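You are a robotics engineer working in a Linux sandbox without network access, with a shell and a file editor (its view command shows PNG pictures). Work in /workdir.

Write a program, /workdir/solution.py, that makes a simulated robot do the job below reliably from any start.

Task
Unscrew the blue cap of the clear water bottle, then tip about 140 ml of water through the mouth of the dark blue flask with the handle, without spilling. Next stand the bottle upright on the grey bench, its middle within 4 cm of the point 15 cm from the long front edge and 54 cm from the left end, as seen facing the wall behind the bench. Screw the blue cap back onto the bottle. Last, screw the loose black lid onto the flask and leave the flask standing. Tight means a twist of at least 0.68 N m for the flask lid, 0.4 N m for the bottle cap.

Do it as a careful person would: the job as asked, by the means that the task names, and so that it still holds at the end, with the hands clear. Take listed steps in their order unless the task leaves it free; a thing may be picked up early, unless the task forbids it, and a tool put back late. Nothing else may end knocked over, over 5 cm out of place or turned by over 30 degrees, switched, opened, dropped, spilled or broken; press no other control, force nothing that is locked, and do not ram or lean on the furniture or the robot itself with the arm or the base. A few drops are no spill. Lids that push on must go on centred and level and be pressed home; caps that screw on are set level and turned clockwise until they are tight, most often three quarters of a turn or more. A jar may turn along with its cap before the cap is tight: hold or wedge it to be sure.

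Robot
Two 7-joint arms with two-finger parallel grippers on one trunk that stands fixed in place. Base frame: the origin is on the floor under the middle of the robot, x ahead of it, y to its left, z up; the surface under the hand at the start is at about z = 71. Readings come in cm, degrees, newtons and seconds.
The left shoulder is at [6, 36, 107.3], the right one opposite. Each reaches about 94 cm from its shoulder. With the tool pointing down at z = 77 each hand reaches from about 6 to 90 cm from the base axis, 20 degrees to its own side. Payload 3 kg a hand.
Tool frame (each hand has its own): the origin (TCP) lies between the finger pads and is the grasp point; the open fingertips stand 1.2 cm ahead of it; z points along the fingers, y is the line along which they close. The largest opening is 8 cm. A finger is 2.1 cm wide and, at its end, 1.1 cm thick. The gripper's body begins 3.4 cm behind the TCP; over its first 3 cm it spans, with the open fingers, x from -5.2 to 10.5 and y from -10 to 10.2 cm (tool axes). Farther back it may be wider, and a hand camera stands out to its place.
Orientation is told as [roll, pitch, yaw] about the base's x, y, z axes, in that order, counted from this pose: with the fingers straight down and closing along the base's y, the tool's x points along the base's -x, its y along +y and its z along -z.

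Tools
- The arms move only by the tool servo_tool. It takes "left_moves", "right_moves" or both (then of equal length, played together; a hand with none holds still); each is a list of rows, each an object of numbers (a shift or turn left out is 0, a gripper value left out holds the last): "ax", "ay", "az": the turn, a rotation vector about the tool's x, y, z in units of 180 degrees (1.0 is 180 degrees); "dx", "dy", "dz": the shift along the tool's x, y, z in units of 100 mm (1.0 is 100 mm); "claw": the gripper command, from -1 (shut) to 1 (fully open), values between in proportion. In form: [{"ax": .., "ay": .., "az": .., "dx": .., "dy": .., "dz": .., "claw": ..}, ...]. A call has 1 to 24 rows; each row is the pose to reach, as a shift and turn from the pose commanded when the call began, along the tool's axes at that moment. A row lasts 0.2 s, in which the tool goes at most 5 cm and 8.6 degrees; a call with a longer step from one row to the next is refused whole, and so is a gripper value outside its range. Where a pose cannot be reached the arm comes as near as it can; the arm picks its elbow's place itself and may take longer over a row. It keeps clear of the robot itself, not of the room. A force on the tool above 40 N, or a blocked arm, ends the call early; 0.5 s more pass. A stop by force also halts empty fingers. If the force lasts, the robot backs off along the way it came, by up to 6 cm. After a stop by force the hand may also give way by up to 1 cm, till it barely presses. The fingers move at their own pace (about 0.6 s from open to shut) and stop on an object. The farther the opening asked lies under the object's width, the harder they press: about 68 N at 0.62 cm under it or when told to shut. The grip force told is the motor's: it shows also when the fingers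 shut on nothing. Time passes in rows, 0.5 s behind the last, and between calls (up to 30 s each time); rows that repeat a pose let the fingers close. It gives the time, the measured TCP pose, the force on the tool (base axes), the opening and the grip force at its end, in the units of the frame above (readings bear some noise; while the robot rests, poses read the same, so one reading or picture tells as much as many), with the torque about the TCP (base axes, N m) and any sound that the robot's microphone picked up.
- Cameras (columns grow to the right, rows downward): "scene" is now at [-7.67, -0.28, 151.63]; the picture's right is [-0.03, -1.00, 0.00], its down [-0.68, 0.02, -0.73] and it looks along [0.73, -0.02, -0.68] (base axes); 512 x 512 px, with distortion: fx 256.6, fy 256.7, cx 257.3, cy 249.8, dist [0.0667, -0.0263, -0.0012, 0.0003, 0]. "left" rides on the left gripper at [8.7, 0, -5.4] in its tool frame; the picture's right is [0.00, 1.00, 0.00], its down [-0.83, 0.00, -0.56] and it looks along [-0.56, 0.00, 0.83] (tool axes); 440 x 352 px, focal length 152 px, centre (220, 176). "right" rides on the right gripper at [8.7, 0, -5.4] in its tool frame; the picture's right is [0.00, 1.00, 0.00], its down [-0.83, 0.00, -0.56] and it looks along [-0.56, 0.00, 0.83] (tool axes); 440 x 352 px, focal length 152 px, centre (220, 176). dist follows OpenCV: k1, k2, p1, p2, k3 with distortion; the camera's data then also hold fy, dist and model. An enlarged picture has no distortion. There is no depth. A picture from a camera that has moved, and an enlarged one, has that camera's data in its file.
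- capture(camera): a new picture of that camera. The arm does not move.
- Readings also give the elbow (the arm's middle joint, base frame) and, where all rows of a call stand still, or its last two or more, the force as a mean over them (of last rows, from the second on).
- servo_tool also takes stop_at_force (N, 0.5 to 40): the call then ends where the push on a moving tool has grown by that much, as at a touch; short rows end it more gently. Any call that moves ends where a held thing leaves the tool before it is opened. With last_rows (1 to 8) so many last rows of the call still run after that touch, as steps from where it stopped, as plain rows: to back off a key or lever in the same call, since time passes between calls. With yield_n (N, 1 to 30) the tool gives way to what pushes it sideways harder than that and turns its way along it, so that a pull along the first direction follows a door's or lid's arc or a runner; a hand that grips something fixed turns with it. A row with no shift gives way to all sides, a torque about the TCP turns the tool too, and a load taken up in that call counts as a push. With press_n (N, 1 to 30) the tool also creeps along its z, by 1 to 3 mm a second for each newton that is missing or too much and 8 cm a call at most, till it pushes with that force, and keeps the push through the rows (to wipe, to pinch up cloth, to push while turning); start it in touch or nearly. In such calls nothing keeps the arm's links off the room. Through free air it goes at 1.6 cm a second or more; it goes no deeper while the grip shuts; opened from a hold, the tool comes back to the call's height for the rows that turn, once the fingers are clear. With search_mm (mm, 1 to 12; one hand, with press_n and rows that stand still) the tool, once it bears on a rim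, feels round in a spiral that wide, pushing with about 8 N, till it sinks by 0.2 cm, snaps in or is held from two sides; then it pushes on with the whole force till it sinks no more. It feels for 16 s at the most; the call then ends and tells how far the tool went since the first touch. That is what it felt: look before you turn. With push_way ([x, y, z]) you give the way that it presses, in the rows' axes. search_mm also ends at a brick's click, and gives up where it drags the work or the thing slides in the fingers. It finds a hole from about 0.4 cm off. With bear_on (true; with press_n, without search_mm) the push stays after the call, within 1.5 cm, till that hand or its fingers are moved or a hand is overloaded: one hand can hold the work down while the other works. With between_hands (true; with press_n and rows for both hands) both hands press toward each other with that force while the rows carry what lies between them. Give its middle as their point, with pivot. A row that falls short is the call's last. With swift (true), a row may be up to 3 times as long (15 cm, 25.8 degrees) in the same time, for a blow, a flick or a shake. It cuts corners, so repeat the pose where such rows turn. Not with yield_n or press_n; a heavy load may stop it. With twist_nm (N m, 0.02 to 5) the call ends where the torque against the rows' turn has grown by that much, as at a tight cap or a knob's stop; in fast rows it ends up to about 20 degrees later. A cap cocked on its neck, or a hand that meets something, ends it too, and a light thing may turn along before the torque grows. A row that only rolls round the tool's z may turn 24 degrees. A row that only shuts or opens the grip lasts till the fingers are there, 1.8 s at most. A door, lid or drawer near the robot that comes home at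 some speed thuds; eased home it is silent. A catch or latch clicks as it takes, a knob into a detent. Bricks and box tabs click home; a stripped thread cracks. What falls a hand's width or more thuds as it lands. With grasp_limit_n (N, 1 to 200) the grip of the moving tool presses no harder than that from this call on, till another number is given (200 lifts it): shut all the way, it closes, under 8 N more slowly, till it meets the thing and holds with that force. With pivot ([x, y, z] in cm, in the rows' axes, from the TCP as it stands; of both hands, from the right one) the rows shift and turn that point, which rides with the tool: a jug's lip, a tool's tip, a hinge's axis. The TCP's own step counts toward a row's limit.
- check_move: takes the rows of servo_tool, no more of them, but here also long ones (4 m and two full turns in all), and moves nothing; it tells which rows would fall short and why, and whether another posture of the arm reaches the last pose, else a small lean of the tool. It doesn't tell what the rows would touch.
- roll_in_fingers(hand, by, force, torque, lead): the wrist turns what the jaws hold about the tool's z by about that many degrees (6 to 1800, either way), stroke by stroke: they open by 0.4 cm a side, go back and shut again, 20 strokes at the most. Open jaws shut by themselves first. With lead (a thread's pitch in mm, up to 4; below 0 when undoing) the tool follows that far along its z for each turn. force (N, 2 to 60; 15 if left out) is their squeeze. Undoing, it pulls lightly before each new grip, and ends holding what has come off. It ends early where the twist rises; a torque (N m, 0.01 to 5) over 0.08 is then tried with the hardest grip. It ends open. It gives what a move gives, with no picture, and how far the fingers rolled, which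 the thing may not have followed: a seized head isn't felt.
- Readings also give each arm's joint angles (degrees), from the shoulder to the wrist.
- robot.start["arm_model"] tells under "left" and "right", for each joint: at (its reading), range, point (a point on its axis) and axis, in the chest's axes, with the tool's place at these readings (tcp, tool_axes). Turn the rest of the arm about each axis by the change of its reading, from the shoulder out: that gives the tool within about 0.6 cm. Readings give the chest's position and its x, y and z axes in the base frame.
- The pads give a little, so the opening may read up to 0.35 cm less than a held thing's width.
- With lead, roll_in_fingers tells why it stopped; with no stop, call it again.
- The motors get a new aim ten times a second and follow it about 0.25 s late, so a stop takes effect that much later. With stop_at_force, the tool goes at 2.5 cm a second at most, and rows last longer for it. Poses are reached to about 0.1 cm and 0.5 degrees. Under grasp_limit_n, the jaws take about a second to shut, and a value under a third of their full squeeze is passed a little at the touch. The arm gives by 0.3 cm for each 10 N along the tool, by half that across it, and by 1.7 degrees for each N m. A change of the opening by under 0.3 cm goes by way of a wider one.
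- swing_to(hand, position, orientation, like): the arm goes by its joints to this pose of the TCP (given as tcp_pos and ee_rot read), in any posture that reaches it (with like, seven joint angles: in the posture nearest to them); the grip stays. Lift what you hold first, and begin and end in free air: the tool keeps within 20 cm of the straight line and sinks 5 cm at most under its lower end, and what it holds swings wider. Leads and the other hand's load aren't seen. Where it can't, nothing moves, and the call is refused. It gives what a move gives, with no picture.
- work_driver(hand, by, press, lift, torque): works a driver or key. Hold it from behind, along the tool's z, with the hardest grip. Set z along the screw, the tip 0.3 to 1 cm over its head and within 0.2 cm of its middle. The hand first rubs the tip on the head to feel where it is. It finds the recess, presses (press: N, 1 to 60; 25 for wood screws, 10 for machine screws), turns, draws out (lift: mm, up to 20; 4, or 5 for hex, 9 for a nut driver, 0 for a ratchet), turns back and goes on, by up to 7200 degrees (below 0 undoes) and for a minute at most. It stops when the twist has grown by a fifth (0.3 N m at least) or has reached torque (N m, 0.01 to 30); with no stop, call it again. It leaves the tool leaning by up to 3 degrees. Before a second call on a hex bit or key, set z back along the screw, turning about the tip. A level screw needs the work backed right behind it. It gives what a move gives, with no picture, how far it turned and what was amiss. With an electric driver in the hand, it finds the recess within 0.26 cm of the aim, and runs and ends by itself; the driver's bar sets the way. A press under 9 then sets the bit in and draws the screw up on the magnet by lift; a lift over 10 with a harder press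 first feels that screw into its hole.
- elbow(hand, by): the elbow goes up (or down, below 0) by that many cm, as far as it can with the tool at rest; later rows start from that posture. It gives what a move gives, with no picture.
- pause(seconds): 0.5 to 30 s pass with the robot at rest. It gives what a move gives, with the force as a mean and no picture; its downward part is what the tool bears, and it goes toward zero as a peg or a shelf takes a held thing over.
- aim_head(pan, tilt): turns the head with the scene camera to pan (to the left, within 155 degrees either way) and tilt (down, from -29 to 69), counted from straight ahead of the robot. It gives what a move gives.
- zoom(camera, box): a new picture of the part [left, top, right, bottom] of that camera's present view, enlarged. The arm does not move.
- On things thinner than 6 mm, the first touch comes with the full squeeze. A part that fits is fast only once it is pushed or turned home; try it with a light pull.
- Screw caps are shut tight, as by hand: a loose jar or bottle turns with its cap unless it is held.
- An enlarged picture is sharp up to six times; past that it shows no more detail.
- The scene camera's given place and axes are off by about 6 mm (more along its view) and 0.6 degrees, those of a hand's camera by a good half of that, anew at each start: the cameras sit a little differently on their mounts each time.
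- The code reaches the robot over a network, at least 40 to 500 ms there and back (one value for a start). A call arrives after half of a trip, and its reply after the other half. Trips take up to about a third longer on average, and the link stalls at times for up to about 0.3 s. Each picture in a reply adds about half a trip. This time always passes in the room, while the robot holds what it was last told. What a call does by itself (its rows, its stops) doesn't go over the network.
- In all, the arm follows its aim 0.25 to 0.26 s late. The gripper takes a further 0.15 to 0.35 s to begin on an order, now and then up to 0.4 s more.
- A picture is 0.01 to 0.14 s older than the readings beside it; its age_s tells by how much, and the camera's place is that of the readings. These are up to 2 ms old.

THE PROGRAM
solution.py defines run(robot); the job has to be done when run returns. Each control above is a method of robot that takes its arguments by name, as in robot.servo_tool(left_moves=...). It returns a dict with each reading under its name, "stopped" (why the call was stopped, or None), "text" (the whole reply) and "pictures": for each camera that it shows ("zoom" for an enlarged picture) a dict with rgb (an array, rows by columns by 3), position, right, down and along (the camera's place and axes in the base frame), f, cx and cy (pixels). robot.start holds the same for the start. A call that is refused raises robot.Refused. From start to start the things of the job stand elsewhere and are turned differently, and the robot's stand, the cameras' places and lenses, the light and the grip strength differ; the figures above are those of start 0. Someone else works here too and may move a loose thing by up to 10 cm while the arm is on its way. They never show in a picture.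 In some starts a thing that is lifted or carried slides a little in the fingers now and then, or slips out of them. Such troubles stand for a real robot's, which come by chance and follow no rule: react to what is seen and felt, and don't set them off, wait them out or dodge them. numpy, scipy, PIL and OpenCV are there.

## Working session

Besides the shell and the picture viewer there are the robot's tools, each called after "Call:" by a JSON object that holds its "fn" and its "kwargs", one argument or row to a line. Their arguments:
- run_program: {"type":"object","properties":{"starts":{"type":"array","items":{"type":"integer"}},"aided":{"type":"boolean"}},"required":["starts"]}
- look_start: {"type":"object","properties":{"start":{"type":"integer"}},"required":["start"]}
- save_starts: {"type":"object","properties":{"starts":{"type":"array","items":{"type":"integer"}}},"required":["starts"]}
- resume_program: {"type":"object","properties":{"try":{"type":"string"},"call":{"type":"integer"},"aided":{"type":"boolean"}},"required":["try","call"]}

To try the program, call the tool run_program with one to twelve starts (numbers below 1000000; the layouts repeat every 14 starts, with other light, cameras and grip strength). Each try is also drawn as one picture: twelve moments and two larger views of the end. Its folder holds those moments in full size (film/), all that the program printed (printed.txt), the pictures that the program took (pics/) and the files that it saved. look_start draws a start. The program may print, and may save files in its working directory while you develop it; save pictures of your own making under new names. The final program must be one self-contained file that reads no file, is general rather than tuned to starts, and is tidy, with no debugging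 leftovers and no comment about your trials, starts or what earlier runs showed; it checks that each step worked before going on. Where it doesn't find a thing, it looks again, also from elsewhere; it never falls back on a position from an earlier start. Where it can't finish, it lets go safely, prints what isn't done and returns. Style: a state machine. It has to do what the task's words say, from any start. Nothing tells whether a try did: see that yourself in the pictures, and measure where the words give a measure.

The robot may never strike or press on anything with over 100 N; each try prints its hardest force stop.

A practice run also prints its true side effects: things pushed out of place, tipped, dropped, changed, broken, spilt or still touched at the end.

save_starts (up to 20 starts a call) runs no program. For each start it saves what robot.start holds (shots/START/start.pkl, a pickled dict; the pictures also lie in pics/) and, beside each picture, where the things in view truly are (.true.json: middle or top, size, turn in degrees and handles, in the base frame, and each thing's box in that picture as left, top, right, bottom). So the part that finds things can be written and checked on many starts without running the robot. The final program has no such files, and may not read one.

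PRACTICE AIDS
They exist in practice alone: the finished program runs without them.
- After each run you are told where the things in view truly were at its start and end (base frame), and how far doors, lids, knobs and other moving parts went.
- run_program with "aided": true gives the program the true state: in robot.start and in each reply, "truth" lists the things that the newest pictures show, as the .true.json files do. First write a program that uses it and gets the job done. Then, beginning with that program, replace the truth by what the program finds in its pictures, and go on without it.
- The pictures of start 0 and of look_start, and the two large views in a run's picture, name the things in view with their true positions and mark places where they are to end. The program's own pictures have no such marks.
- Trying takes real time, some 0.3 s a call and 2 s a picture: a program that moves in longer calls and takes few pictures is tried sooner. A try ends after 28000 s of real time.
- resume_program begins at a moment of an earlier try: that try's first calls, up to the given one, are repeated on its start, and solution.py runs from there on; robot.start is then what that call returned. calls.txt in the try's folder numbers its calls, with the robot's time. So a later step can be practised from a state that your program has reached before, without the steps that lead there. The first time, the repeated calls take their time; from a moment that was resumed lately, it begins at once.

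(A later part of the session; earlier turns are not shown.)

```bash
cd /workdir; cat dev/core0.py; cat dev/e4.py
```

```text
import time
import numpy as np
import cv2
from scipy.optimize import least_squares
from scipy.spatial.transform import Rotation

UP = np.array([0.0, 0.0, 1.0])
DOWN = np.diag([-1.0, 1.0, -1.0])
SHOULDER = np.array([6.0, -36.0, 107.3])
np.set_printoptions(precision=2, suppress=True, linewidth=170)

def unit(v):
    v = np.asarray(v, float)
    return v / np.linalg.norm(v)
def rot(axis, degrees):
    return Rotation.from_rotvec(unit(axis) * np.radians(degrees)).as_matrix()
def heading(degrees):
    return np.array([np.cos(np.radians(degrees)), np.sin(np.radians(degrees)), 0.0])
def bearing(v):
    return float(np.degrees(np.arctan2(v[1], v[0])))
def wrap(degrees, middle=0.0):
    return (degrees - middle + 180.0) % 360.0 - 180.0 + middle
def from_above(yaw, lean=0.0):
    return rot(UP, yaw) @ rot([0, 1, 0], -lean) @ DOWN
def from_side(yaw, dip=0.0):
    z = heading(yaw)
    y = np.cross(z, UP)
    return rot(y, -dip) @ np.column_stack([UP, y, z])
def yaw_of(R):
    return bearing(R[:, 1]) - 90.0
def stretch(p, R):
    d = p - 20.7 * R[:, 2] - SHOULDER
    along = d @ R[:, 2]
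    return np.hypot(along, np.linalg.norm(d - along * R[:, 2]) - 8.8)
def swivel(p, R):
    return wrap(yaw_of(R) - bearing(p - SHOULDER), 45.0)
def reachable(p, R):
    return stretch(p, R) < 70.3 and -97 <= swivel(p, R) <= 187
def balls(gap):
    b = [(0, s * (gap / 2 + 0.5), 0.2, 1.1) for s in (-1, 1)] + [(0, s * (gap / 2 + 1.3), -2.3, 1.3) for s in (-1, 1)]
    b += [(0, y, z, 3.0) for y in (-7.4, -3.7, 0, 3.7, 7.4) for z in (-6.2, -8.5)]
    b += [(8.9, 0, -6.0, 2.0), (5.5, 0, -8.0, 1.3), (0, 0, -14, 6.0), (0, 0, -20, 6.0)]
    return np.array(b)
def clearance(p, R, gap, posts):
    b = balls(gap); c = p + b[:, :3] @ R.T
    worst = 99.0
    for top, radius in posts:
        out = np.maximum(np.linalg.norm(c[:, :2] - top[:2], axis=1) - radius, 0)
        worst = min(worst, (np.hypot(out, np.maximum(c[:, 2] - top[2], 0)) - b[:, 3]).min())
    return worst

class Rig:
    def __init__(self, robot):
        self.robot, self.now, self.n, self.t0 = robot, robot.start, 0, time.time()
        self.left, self.right = Hand(self, 'left'), Hand(self, 'right')
        self.T = {t['name']: t for t in robot.start.get('truth', [])}
    def call(self, name, **k):
        r = getattr(self.robot, name)(**k); self.n += 1
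        if 'left_tcp_pos' in r: self.now = r
        self.T.update({t['name']: t for t in r.get('truth', [])})
        if r.get('stopped'): print('  #', self.n, name, 'STOP', r['stopped'])
        known = ('time_s', 'left_', 'right_', 'chest', 'head pan', 'left joints allow', 'right joints allow')
        if name not in ('zoom', 'capture'):
            ex = [l for l in r['text'].split('\n') if not l.startswith(known)]
            if ex: print('  #', self.n, name, ex)
        return r
    def show(self, tag, h, *things):
        r = self.now; s = h.side
        print(self.n, tag, s[0], 't', r['time_s'], 'real', int(time.time() - self.t0), r[s + '_tcp_pos'], 'yaw %.0f' % yaw_of(h.pose()[1]), 'F', r.get(s + '_mean force', r[s + '_ft_force']), 'T', r[s + '_ft_torque'], 'gap', r[s + '_finger_gap'], r[s + '_grip_force'], np.round(r[s + '_joint angles']).astype(int),
              *[(self.T[n]['centre'], self.T[n]['foot_top_z'], self.T[n]['yaw'], self.T[n]['tilt']) for n in things if n in self.T])
    def shot(self, cam, X, radius, tag=''):
        if cam == 'scene': p = self.scene; W, H = 512, 512
        else:
            P, R = getattr(self, cam).pose(); W, H = 440, 352
            p = dict(position=P + R @ [8.7, 0, -5.4], right=R[:, 1], down=R @ [-.827, 0, -.562], along=R @ [-.562, 0, .827], f=152.1, cx=220, cy=176)
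        d = np.array(X) - p['position']; z = d @ p['along']
        u = p['cx'] + p['f'] * (d @ p['right']) / z; v = p['cy'] + p['f'] * (d @ p['down']) / z
        hv = min(max(p['f'] * radius * np.linalg.norm(d) / z ** 2, H / 12), H / 2); hu = hv * W / H
        u = np.clip(u, hu, W - hu); v = np.clip(v, hv, H - hv)
        r = self.call('zoom', camera=cam, box=[int(u - hu), int(v - hv), int(u + hu), int(v + hv)])
        self.keep(tag, cam, r['pictures']['zoom'])
    def full(self, cam, tag=''):
        p = self.call('capture', camera=cam)['pictures'][cam]
        if cam == 'scene': self.scene = p
        self.keep(tag, cam, p)
    def keep(self, tag, cam, pic):
        import pickle
        with open('shot_%03d_%s.pkl' % (self.n, tag), 'wb') as f:
            pickle.dump(dict(tag=tag, cam=cam, pic=pic, truth=dict(self.T), now={k: v for k, v in self.now.items() if k not in ('pictures', 'truth', 'scene', 'left', 'right', 'zoom')}), f)

class Hand:
    def __init__(self, rig, side):
        self.rig, self.side = rig, side
    def read(self, name):
        return self.rig.now[self.side + '_' + name]
    def pose(self):
        turn = Rotation.from_euler('xyz', self.read('ee_rot'), degrees=True).as_matrix()
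        return np.array(self.read('tcp_pos')), turn @ DOWN
    def play(self, poses, gap=None, **options):
        for first in range(0, len(poses), 24):
            p0, R0 = self.pose()
            rows = []
            for p, R in poses[first:first + 24]:
                values = np.r_[R0.T @ (p - p0) / 10, Rotation.from_matrix(R0.T @ R).as_rotvec() / np.pi]
                rows.append(dict(zip(('dx', 'dy', 'dz', 'ax', 'ay', 'az'), map(float, values))))
                if gap is not None:
                    rows[-1]['claw'] = gap / 4 - 1
            reply = self.rig.call('servo_tool', **{self.side + '_moves': rows}, **options)
            if reply['stopped']:
                break
        return reply
    def move(self, p=None, R=None, step=4.0, deg=7.5, **options):
        p0, R0 = self.pose()
        p, R = p0 if p is None else np.asarray(p, float), R0 if R is None else R
        spin = 0.0
        if self.side == 'right':
            spin = swivel(p, R) - swivel(p0, R0) + wrap(bearing(p - SHOULDER) - bearing(p0 - SHOULDER))
        rest = Rotation.from_matrix(rot(UP, -spin) @ R @ R0.T).as_rotvec()
        n = int(max(np.linalg.norm(p - p0) / step, np.hypot(spin, np.degrees(np.linalg.norm(rest))) / deg)) + 1
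        return self.play([(p0 + (p - p0) * s, rot(UP, spin * s) @ Rotation.from_rotvec(rest * s).as_matrix() @ R0)
                          for s in np.arange(1, n + 1) / n], **options)
    def shift(self, by, **options):
        return self.move(self.pose()[0] + by, **options)
    def turn(self, centre, degrees, rise=0.0, deg=7.5, **options):
        p0, R0 = self.pose()
        n = int(abs(degrees) / deg) + 1
        turns = [(rot(UP, degrees * s), rise * s) for s in np.arange(1, n + 1) / n]
        return self.play([(centre + T @ (p0 - centre) + h * UP, T @ R0) for T, h in turns], **options)
    def grip(self, gap, **options):
        return self.play([self.pose()], gap=gap, **options)
import traceback
def flask_axis(T):
    t=T['flask']; c=np.array(t['centre'])-2.1*heading(t['yaw']); c[2]=88; return c,t['yaw']
def pull_in(p,R):
    p=np.array(p,float)
    while stretch(p,R)>70: p-=0.5*heading(bearing(p-SHOULDER))
    return p
def stroke_plan(p):
    az=bearing(p-SHOULDER)
    if stretch(p,from_above(az))<70: return 0,az-90,az+180
    best=None
    for lean in (20,30,40,48):
        ok=[y for y in range(0,81,5) if stretch(p,from_above(az+y,lean))<70.5]
        if ok: best=(lean,az-max(ok),az+max(ok))
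        if ok and max(ok)>=55: break
    return best
def screw(g,name,lean,lo,hi,open_gap,pitch,target):
    R=g.right; c=R.pose()[0]
    total=0
    for k in range(8):
        yaw=wrap(yaw_of(R.pose()[1]),(lo+hi)/2)
        c=R.pose()[0]
        way=[float(v) for v in R.pose()[1].T@-UP]
        r=R.turn(c,lo-yaw,press_n=6,push_way=way,twist_nm=0.2,deg=12 if lean==0 else 7.5)
        total+=yaw-wrap(yaw_of(R.pose()[1]),(lo+hi)/2)
        g.show('cw %.0f'%total,R,name)
        if r['stopped'] or total>800: break
        R.grip(open_gap); g.show('open',R,name)
        R.turn(R.pose()[0],hi-lo,deg=20 if lean==0 else 7.5); R.grip(0); g.show('shut',R,name)
    for k in range(14):
        if abs(R.read('ft_torque')[2])>target: break
        R.turn(R.pose()[0],-3); g.show('tight',R,name)
    g.show('holder',g.left)
    R.grip(open_gap); g.show('open',R,name)
def run(robot):
    g=Rig(robot); L,R=g.left,g.right
    g.call('aim_head',pan=2,tilt=45); g.full('scene','scene0')
    front=np.array(g.T['bench front']['top'])
    F,fy=flask_axis(g.T); C=np.array(g.T['bottle cap']['centre']); lid=front+[-1,-21.9,1.8]
    g.shot('scene',(F+C+lid)/3,28,'things'); g.shot('scene',front+[-8,62,0],22,'corner'); g.full('left','left0')
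    L.move(C*[1,1,0]-14*heading(-70)+[0,6,110],from_side(-70)); g.show('park',L)
    az=bearing(F-SHOULDER)
    for k,(dy,h,lean,off) in enumerate([(0,22,0,-8),(0,11,20,-6),(-85,11,0,-3),(90,11,0,-3),(180,11,0,-3),(180,24,0,-8),(90,24,0,-10)]):
        Q=from_above(az+dy,lean); p=pull_in(F+h*UP+off*heading(az),Q)
        R.move(p,Q,deg=7.5); g.shot('right',F,5.5,'calib')
        if k==0: g.full('right','right0'); g.shot('right',F-4*UP,11,'handle')
        g.show('view',R,'flask')
    azl=bearing(lid-SHOULDER); R.move(pull_in(lid+[0,0,26],from_above(azl)),from_above(azl)); g.shot('right',lid,6,'lidfar')
    g.full('scene','scene1'); F,fy=flask_axis(g.T); C=np.array(g.T['bottle cap']['centre'])
    W=front+[-6,-4,17]; best=None
    for lean in (0,15,25,35):
        for y in range(-90,190,10):
            for hy in range(-110,1,10):
                Q=from_above(az+y,lean); p=F-(1.0 if lean==0 else 0.7)*UP
                sep=abs(wrap(2*(yaw_of(Q)+90-fy))/2)
                if sep<35 or not reachable(p,Q): continue
                d=wrap(hy-fy); Q2=rot(UP,d)@Q; p2=p+W-F
                if not reachable(p2,Q2) or (lean and abs(swivel(p2,Q2))>100) or (lean and abs(y)>80): continue
                cl=min(clearance(p,Q,8,[(C+0.7*UP,3.3)]),clearance(p2,Q2,8,[(C+0.7*UP,3.3)]))
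                sc=min(cl,3)*10-lean*0.5-abs(d)*0.05-abs(y)*0.01+min(sep,60)*0.1
                if best is None or sc>best[0]: best=(sc,lean,y,hy,d,cl,p,Q,p2,Q2)
    print('flask plan',best and best[:6])
    if best:
        p,Q,p2,Q2=best[6:]
        R.move(p+10*UP-0*Q[:,2],Q); R.move(p+3*UP); g.shot('right',F,5.5,'flasknear'); R.move(p,Q,step=1.5); R.grip(0,grasp_limit_n=40); g.show('flask grip',R,'flask')
        R.shift(0.7*UP); g.shot('right',F,5.5,'flaskheld'); g.call('pause',seconds=2); g.show('lifted',R,'flask')
        R.move(p2+0.7*UP,Q2,step=2); g.show('carried',R,'flask'); R.shift(-1.2*UP,stop_at_force=5); g.show('down',R,'flask'); R.grip(8)
        R.shift(12*UP); g.shot('right',W,5.5,'flaskput'); g.show('flask put',R,'flask')
    try:
        g.full('scene','scene2'); C=np.array(g.T['bottle cap']['centre']); B=C*[1,1,0]+81*UP; z=heading(-70)
        L.move(B-12*z,from_side(-70)); g.full('left','bottlepre'); L.move(B-0.3*z,step=2); L.grip(0,grasp_limit_n=45); g.show('bottle',L,'water bottle')
        G=front+[2,16,10]; 
        if np.linalg.norm((G-SHOULDER)[:2])>86: G-=1.8*heading(bearing(G-SHOULDER))
        L.shift(UP); g.call('pause',seconds=6); g.show('weigh',L,'water bottle'); L.move(G-0.3*z+UP,step=2); L.shift(-1.5*UP,stop_at_force=5); g.show('put',L,'water bottle')
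        g.full('scene','scene3'); C=np.array(g.T['bottle cap']['centre']); p=C+0.6*UP
        lean,lo,hi=stroke_plan(p); print('stroke',lean,lo,hi)
        Q=from_above(lo,lean); R.move(pull_in(p+8*UP,Q),Q,gap=5); g.shot('right',C,3.5,'capfar'); R.move(p+2.5*UP); g.shot('right',C,3.2,'capnear'); R.move(p); R.grip(0,grasp_limit_n=200); g.show('cap',R,'bottle cap')
        g.shot('right',C,3.2,'capgrip')
        total=0
        while True:
            R.shift(0.1*UP); a=min(hi-lo,330-total); R.turn(R.pose()[0],a,rise=0.3*a/360,deg=12 if lean==0 else 7.5); total+=a; g.show('ccw %.0f'%total,R,'bottle cap')
            if total>=329: break
            R.grip(4.4); R.turn(R.pose()[0],lo-hi,deg=20 if lean==0 else 7.5); R.shift(-0.1*UP); R.grip(0)
        R.shift(2*UP,stop_at_force=6); g.show('off',R,'bottle cap')
        Q=from_above(hi,lean); R.move(pull_in(p+7*UP,Q),Q); g.shot('right',C-UP,3.5,'ringfar'); g.shot('right',R.pose()[0],3,'capheld'); g.shot('scene',C,8,'ringscene')
        P,Q1=R.pose(); off=np.array(g.T['bottle cap']['centre'])-P; N=np.array(g.T['water bottle']['centre']); N[2]=93.6
        R.move(N-off+2*UP,Q); g.shot('right',C+0.5*UP,4,'both'); g.show('over',R,'bottle cap','water bottle')
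        R.shift(-2.5*UP,stop_at_force=4,step=0.3); g.show('touch',R,'bottle cap'); g.shot('right',C+0.5*UP,4,'capset')
        screw(g,'bottle cap',lean,lo,hi,4.4,0.3,0.62)
        R.grip(6); R.move(pull_in(R.pose()[0]+8*UP,R.pose()[1])); g.shot('right',C,3.5,'capdone')
        L.grip(8); L.shift(-10*z)
    except Exception: traceback.print_exc()
    try:
        Q=from_above(azl); R.move(lid+[0,0,28],Q,gap=8); g.full('scene','scene4'); F,fy=flask_axis(g.T)
        if 'flask lid' in g.T: lid=np.array(g.T['flask lid']['centre'])
        z=heading(-65); H=F*[1,1,0]+76.2*UP
        L.shift(22*UP); L.move(H-11*z+27*UP,from_side(-65,4)); L.move(H-11*z+3*UP,step=3); g.show('pre',L); g.full('left','flaskpre')
        L.move(H-11*z,stop_at_force=10); L.move(H-0.3*z,step=2); L.grip(0,grasp_limit_n=200); g.show('hold',L,'flask'); g.shot('scene',H,20,'hold')
        best=max(range(-90,185,10),key=lambda y:min(clearance(lid,from_above(azl+y),8,[(F,7.4)]),5)-abs(wrap(2*(azl+y+90))/2)*0.02-abs(y)*0.001)
        Q=from_above(azl+best); p=lid*[1,1,0]+72.9*UP
        R.move(p+22*UP,Q); R.move(p+9*UP); g.shot('right',lid,6,'lidmid'); R.move(p+4*UP); g.shot('right',lid,6,'lidnear'); R.move(p,Q,stop_at_force=8); R.grip(0,grasp_limit_n=40); g.show('lid',R,'flask lid')
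        R.shift(22*UP); g.shot('right',R.pose()[0],5.5,'lidheld'); 
        lean,lo,hi=stroke_plan(F+2*UP); Q=from_above(hi)
        R.move(F+9*UP,Q); g.full('right','lidover'); g.shot('right',F,5.5,'rimheld'); g.shot('right',R.pose()[0],5.5,'lidheld'); g.show('over',R,'flask lid','flask')
        F,fy=flask_axis(g.T); off=np.array(g.T['flask lid']['centre'])-R.pose()[0]; off[2]=0
        R.move(F-off+3*UP,Q); g.shot('right',F+UP,6,'lidboth'); R.shift(-3*UP,stop_at_force=4,step=0.3); g.show('touch',R,'flask lid'); g.shot('scene',F,9,'lidset')
        R.grip(0,grasp_limit_n=200)
        screw(g,'flask lid',0,lo,hi,8,0.4,1.0)
        R.shift(12*UP); g.shot('right',F+UP,6,'liddone'); L.grip(8); L.shift(-10*z); g.shot('scene',F,9,'liddone')
    except Exception: traceback.print_exc()
```

```bash
cd /workdir; cat dev/t1.py; cat dev/sh.py; cat dev/kin.py; cat dev/mock0.py; cat tile.py
```

```text
import time,sys
exec(open('p0_head.py').read()+open('p1_vision.py').read())
from sh import shots
np.set_printoptions(precision=2,suppress=True,linewidth=170)
def faxis(T):
    t=T['flask']; c=np.array(t['centre'])-2.1*heading(t['yaw']); c[2]+=8.5; return c
M={}
for run in ('008_start0','008_start4','008_start5'):
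    V=[];P=[]
    for s in shots(run,'calib'):
        v=View(s['pic']); F=faxis(s['truth']); t=time.time()
        f,sc=find(v,RIM,F+[1,-1,0],3); V.append(v);P.append(f.place)
        print(run,f.place-F,round(f.share,2),round(sc,2),round(time.time()-t,2))
    for sub in ([0,1,2,3,4,5,6],[0,1,3,4],[1,2,3,4],[0,1,4]):
        m,p,w,k=mount_error([V[i] for i in sub],[P[i] for i in sub]); print('  mount',m[:3],np.degrees(m[3:]),'err',p-F,round(w,1),round(k,4))
        M.setdefault(run,m)
import pickle; pickle.dump(M,open('/tmp/M.pkl','wb'))
import sys,glob,pickle
sys.path.insert(0,'/workdir')
from tile import tile
from PIL import Image, ImageDraw
import numpy as np
def shots(run,tag='*'):
    return [dict(pickle.load(open(f,'rb')),file=f) for f in sorted(glob.glob(f'/workdir/runs/{run}/shot_*_{tag}.pkl'))]
if __name__=='__main__':
    ims=[]
    for a in sys.argv[3:]:
        run,tags=a.split(':')
        for t in tags.split(','):
            for s in shots(run,t):
                im=Image.fromarray(s['pic']['rgb']); ImageDraw.Draw(im).text((2,2),s['file'].split('runs/')[1][4:-4].replace('/shot',''),fill=(255,255,0)); ims.append(np.array(im))
    tile(ims,'/tmp/t.png',int(sys.argv[1]),int(sys.argv[2]) or None)
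import numpy as np, pickle, json
from scipy.spatial.transform import Rotation as Rot
from scipy.optimize import least_squares
def unit(v):
    v=np.asarray(v,float); return v/np.linalg.norm(v)
def rot(axis,deg):
    x,y,z=unit(axis); a=np.radians(deg); K=np.array([[0,-z,y],[z,0,-x],[-y,x,0]])
    return np.eye(3)+np.sin(a)*K+(1-np.cos(a))*K@K
DOWN=np.diag([-1.,1,-1])
class Arm:
    def __init__(s,start,side):
        m=start['arm_model'][side]
        A=np.array(start['chest axes']).T; c=np.array(start['chest position'])
        s.at=np.array(m['at']); s.rng=np.array(m['range'])
        s.pt=np.array(m['point'])@A.T+c; s.ax=np.array(m['axis'])@A.T
        s.tcp=A@np.array(m['tcp'])+c; s.R=Rot.from_matrix(A@np.array(m['tool_axes']).T).as_matrix()
    def fk(s,q):
        R=np.eye(3); t=np.zeros(3); pts=[]; axs=[]
        for p,a,d in zip(s.pt,s.ax,np.asarray(q)-s.at):
            pts.append(R@p+t); axs.append(R@a)
            r=rot(a,d); t=t+R@(p-r@p); R=R@r
        return R@s.tcp+t,R@s.R,np.array(pts),np.array(axs)
    def ik(s,p,R,q0,it=60,centre=0.0):
        q=np.array(q0,float); mid=s.rng.mean(1); half=(s.rng[:,1]-s.rng[:,0])/2
        for k in range(it):
            P,Q,pts,axs=s.fk(q)
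            e=np.r_[(p-P)/30,Rot.from_matrix(R@Q.T).as_rotvec()]
            J=np.vstack([np.cross(axs,P-pts).T/30,axs.T])
            Ji=J.T@np.linalg.inv(J@J.T+1e-4*np.eye(6))
            d=Ji@e
            if centre and k<it-8:
                g=-((q-mid)/half)**5
                d+=centre*(np.eye(7)-Ji@J)@g
            n=np.abs(d).max()
            if n>0.3: d*=0.3/n
            q=np.clip(q+np.degrees(d),s.rng[:,0]+1,s.rng[:,1]-1)
            if n<1e-5: break
        P,Q,pts,axs=s.fk(q)
        return q,np.linalg.norm(p-P),np.degrees(np.linalg.norm(Rot.from_matrix(R@Q.T).as_rotvec()))
    def margin(s,q): return np.minimum(q-s.rng[:,0],s.rng[:,1]-q)
def side(az,up=True):
    z=np.array([np.cos(np.radians(az)),np.sin(np.radians(az)),0]); x=np.array([0,0,1. if up else -1.])
    return np.column_stack([x,np.cross(z,x),z])
def load(i): return pickle.load(open(f'/workdir/shots/{i}/start.pkl','rb'))
def truth(i):
    al={}
    for c in ('scene','left','right'):
        for x in json.load(open(f'/workdir/shots/{i}/pics/000_{c}.true.json'))['things']: al[x['name']]=x
    return al
import sys,os,numpy as np,runpy,kin
from scipy.spatial.transform import Rotation as Rot
class Mock:
    class Refused(Exception): pass
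    def __init__(s,i):
        s.start=kin.load(i); T=kin.truth(i); f=np.array(T['bench front']['top'])
        T.setdefault('flask lid',dict(name='flask lid',centre=list(f+[-1,-21.9,1.8]),yaw=-90,tilt=0,foot_top_z=[71,74.7]))
        s.T=T; s.start['truth']=list(T.values()); s.t=0; s.arm={h:kin.Arm(s.start,h) for h in('left','right')}
        s.q={h:s.arm[h].at.copy() for h in s.arm}; s.gap={h:8. for h in s.arm}; s.held={h:None for h in s.arm}
    def reply(s,**k):
        r=dict(stopped=None,text='time_s',time_s=round(s.t,1),truth=list(s.T.values()),pictures={})
        for h in s.arm:
            p,R,_,_=s.arm[h].fk(s.q[h]); r[h+'_tcp_pos']=list(map(float,np.round(p,2))); r[h+'_ee_rot']=Rot.from_matrix(R@kin.DOWN).as_euler('xyz',degrees=True).round(1)
            r[h+'_ft_force']=[0,0,0]; r[h+'_ft_torque']=[0,0,0]; r[h+'_finger_gap']=s.gap[h]; r[h+'_grip_force']=0; r[h+'_joint angles']=s.q[h]
        r.update(k); return r
    def aim_head(s,**k): return s.reply()
    def pause(s,seconds): s.t+=seconds; return s.reply()
    def capture(s,camera): s.t+=.25; return s.reply(pictures={camera:dict(s.start['pictures'][camera],rgb=None)})
    def zoom(s,camera,box): s.t+=.25; return s.reply(pictures={'zoom':None})
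    def servo_tool(s,left_moves=None,right_moves=None,**k):
        h='left' if left_moves else 'right'; rows=left_moves or right_moves; assert 1<=len(rows)<=24
        p0,R0,_,_=s.arm[h].fk(s.q[h]); pp,Rp=p0,R0
        for r in rows:
            p=p0+R0@[r.get(a,0)*10 for a in('dx','dy','dz')]; R=R0@Rot.from_rotvec([r.get(a,0)*np.pi for a in('ax','ay','az')]).as_matrix()
            w=np.degrees(Rot.from_matrix(Rp.T@R).as_rotvec())
            if np.linalg.norm(p-pp)>5 or np.linalg.norm(w)>(24 if np.hypot(*w[:2])<0.5 else 8.6): raise s.Refused('long row %s %s'%(p-pp,w))
            s.q[h],e,a=s.arm[h].ik(p,R,s.q[h],it=14,centre=0.1); pp,Rp=p,R
            if e>0.3 or a>1: print('   MOCK short',h,p.round(1),round(e,1),round(a,1),s.q[h].round())
        for n,t in s.T.items():
            if s.held[h]==n or (s.held[h]=='water bottle' and n=='bottle cap'):
                t['centre']=list(map(float,np.round(p+R@R0.T@(np.array(t['centre'])-p0),1))); t['yaw']+=round(np.degrees(Rot.from_matrix(R@R0.T).as_rotvec()[2]))
        if 'claw' in rows[-1]:
            s.gap[h]=(rows[-1]['claw']+1)*4; s.held[h]=None
            if s.gap[h]<1:
                c=[n for n in('bottle cap','flask lid','flask','water bottle') if np.linalg.norm((np.array(s.T[n]['centre'])-p)*[1,1,1 if n!='flask' else 0])<3]
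                s.held[h]=c[0] if c else None
        s.t+=0.2*len(rows)+0.7
        return s.reply(stopped='twist' if 'twist_nm' in k and np.random.rand()<0.4 else None)
os.chdir('/tmp'); runpy.run_path('/workdir/solution.py')['run'](Mock(int(sys.argv[1])))
import sys
from PIL import Image, ImageDraw
def tile(paths,out,cols=3,size=None):
    ims=[Image.open(p).convert('RGB') if isinstance(p,str) else Image.fromarray(p) for p in paths]
    if size: ims=[im.resize((size,int(im.height*size/im.width)),Image.LANCZOS) for im in ims]
    w=max(i.width for i in ims);h=max(i.height for i in ims)
    rows=(len(ims)+cols-1)//cols
    g=Image.new('RGB',(w*cols,h*rows))
    for k,im in enumerate(ims):
        g.paste(im,((k%cols)*w,(k//cols)*h))
        if isinstance(paths[k],str): ImageDraw.Draw(g).text(((k%cols)*w+3,(k//cols)*h+3),paths[k].split('/')[-1],fill=(255,255,0))
    g.save(out)
if __name__=='__main__':
    a=sys.argv[1:]
    tile(a[3:],a[0],int(a[1]),int(a[2]) or None)
```

```bash
cd /workdir/dev; python3 sh.py 4 440 008_start4:scene0,things,corner,left0,right0,handle,lidfar,lidmid,lidnear,flasknear,flaskheld,flaskput; cp /tmp/t.png /tmp/a.png; python3 sh.py 4 440 008_start4:bottlepre,capfar,capnear,capgrip,ringfar,capheld,ringscene,both,capset,capdone,flaskpre,hold; cp /tmp/t.png /tmp/b.png; python3 sh.py 4 440 008_start4:lidheld,lidover,rimheld,lidboth,lidset,liddone,calib; cp /tmp/t.png /tmp/c.png
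```

```text
(no output)
```

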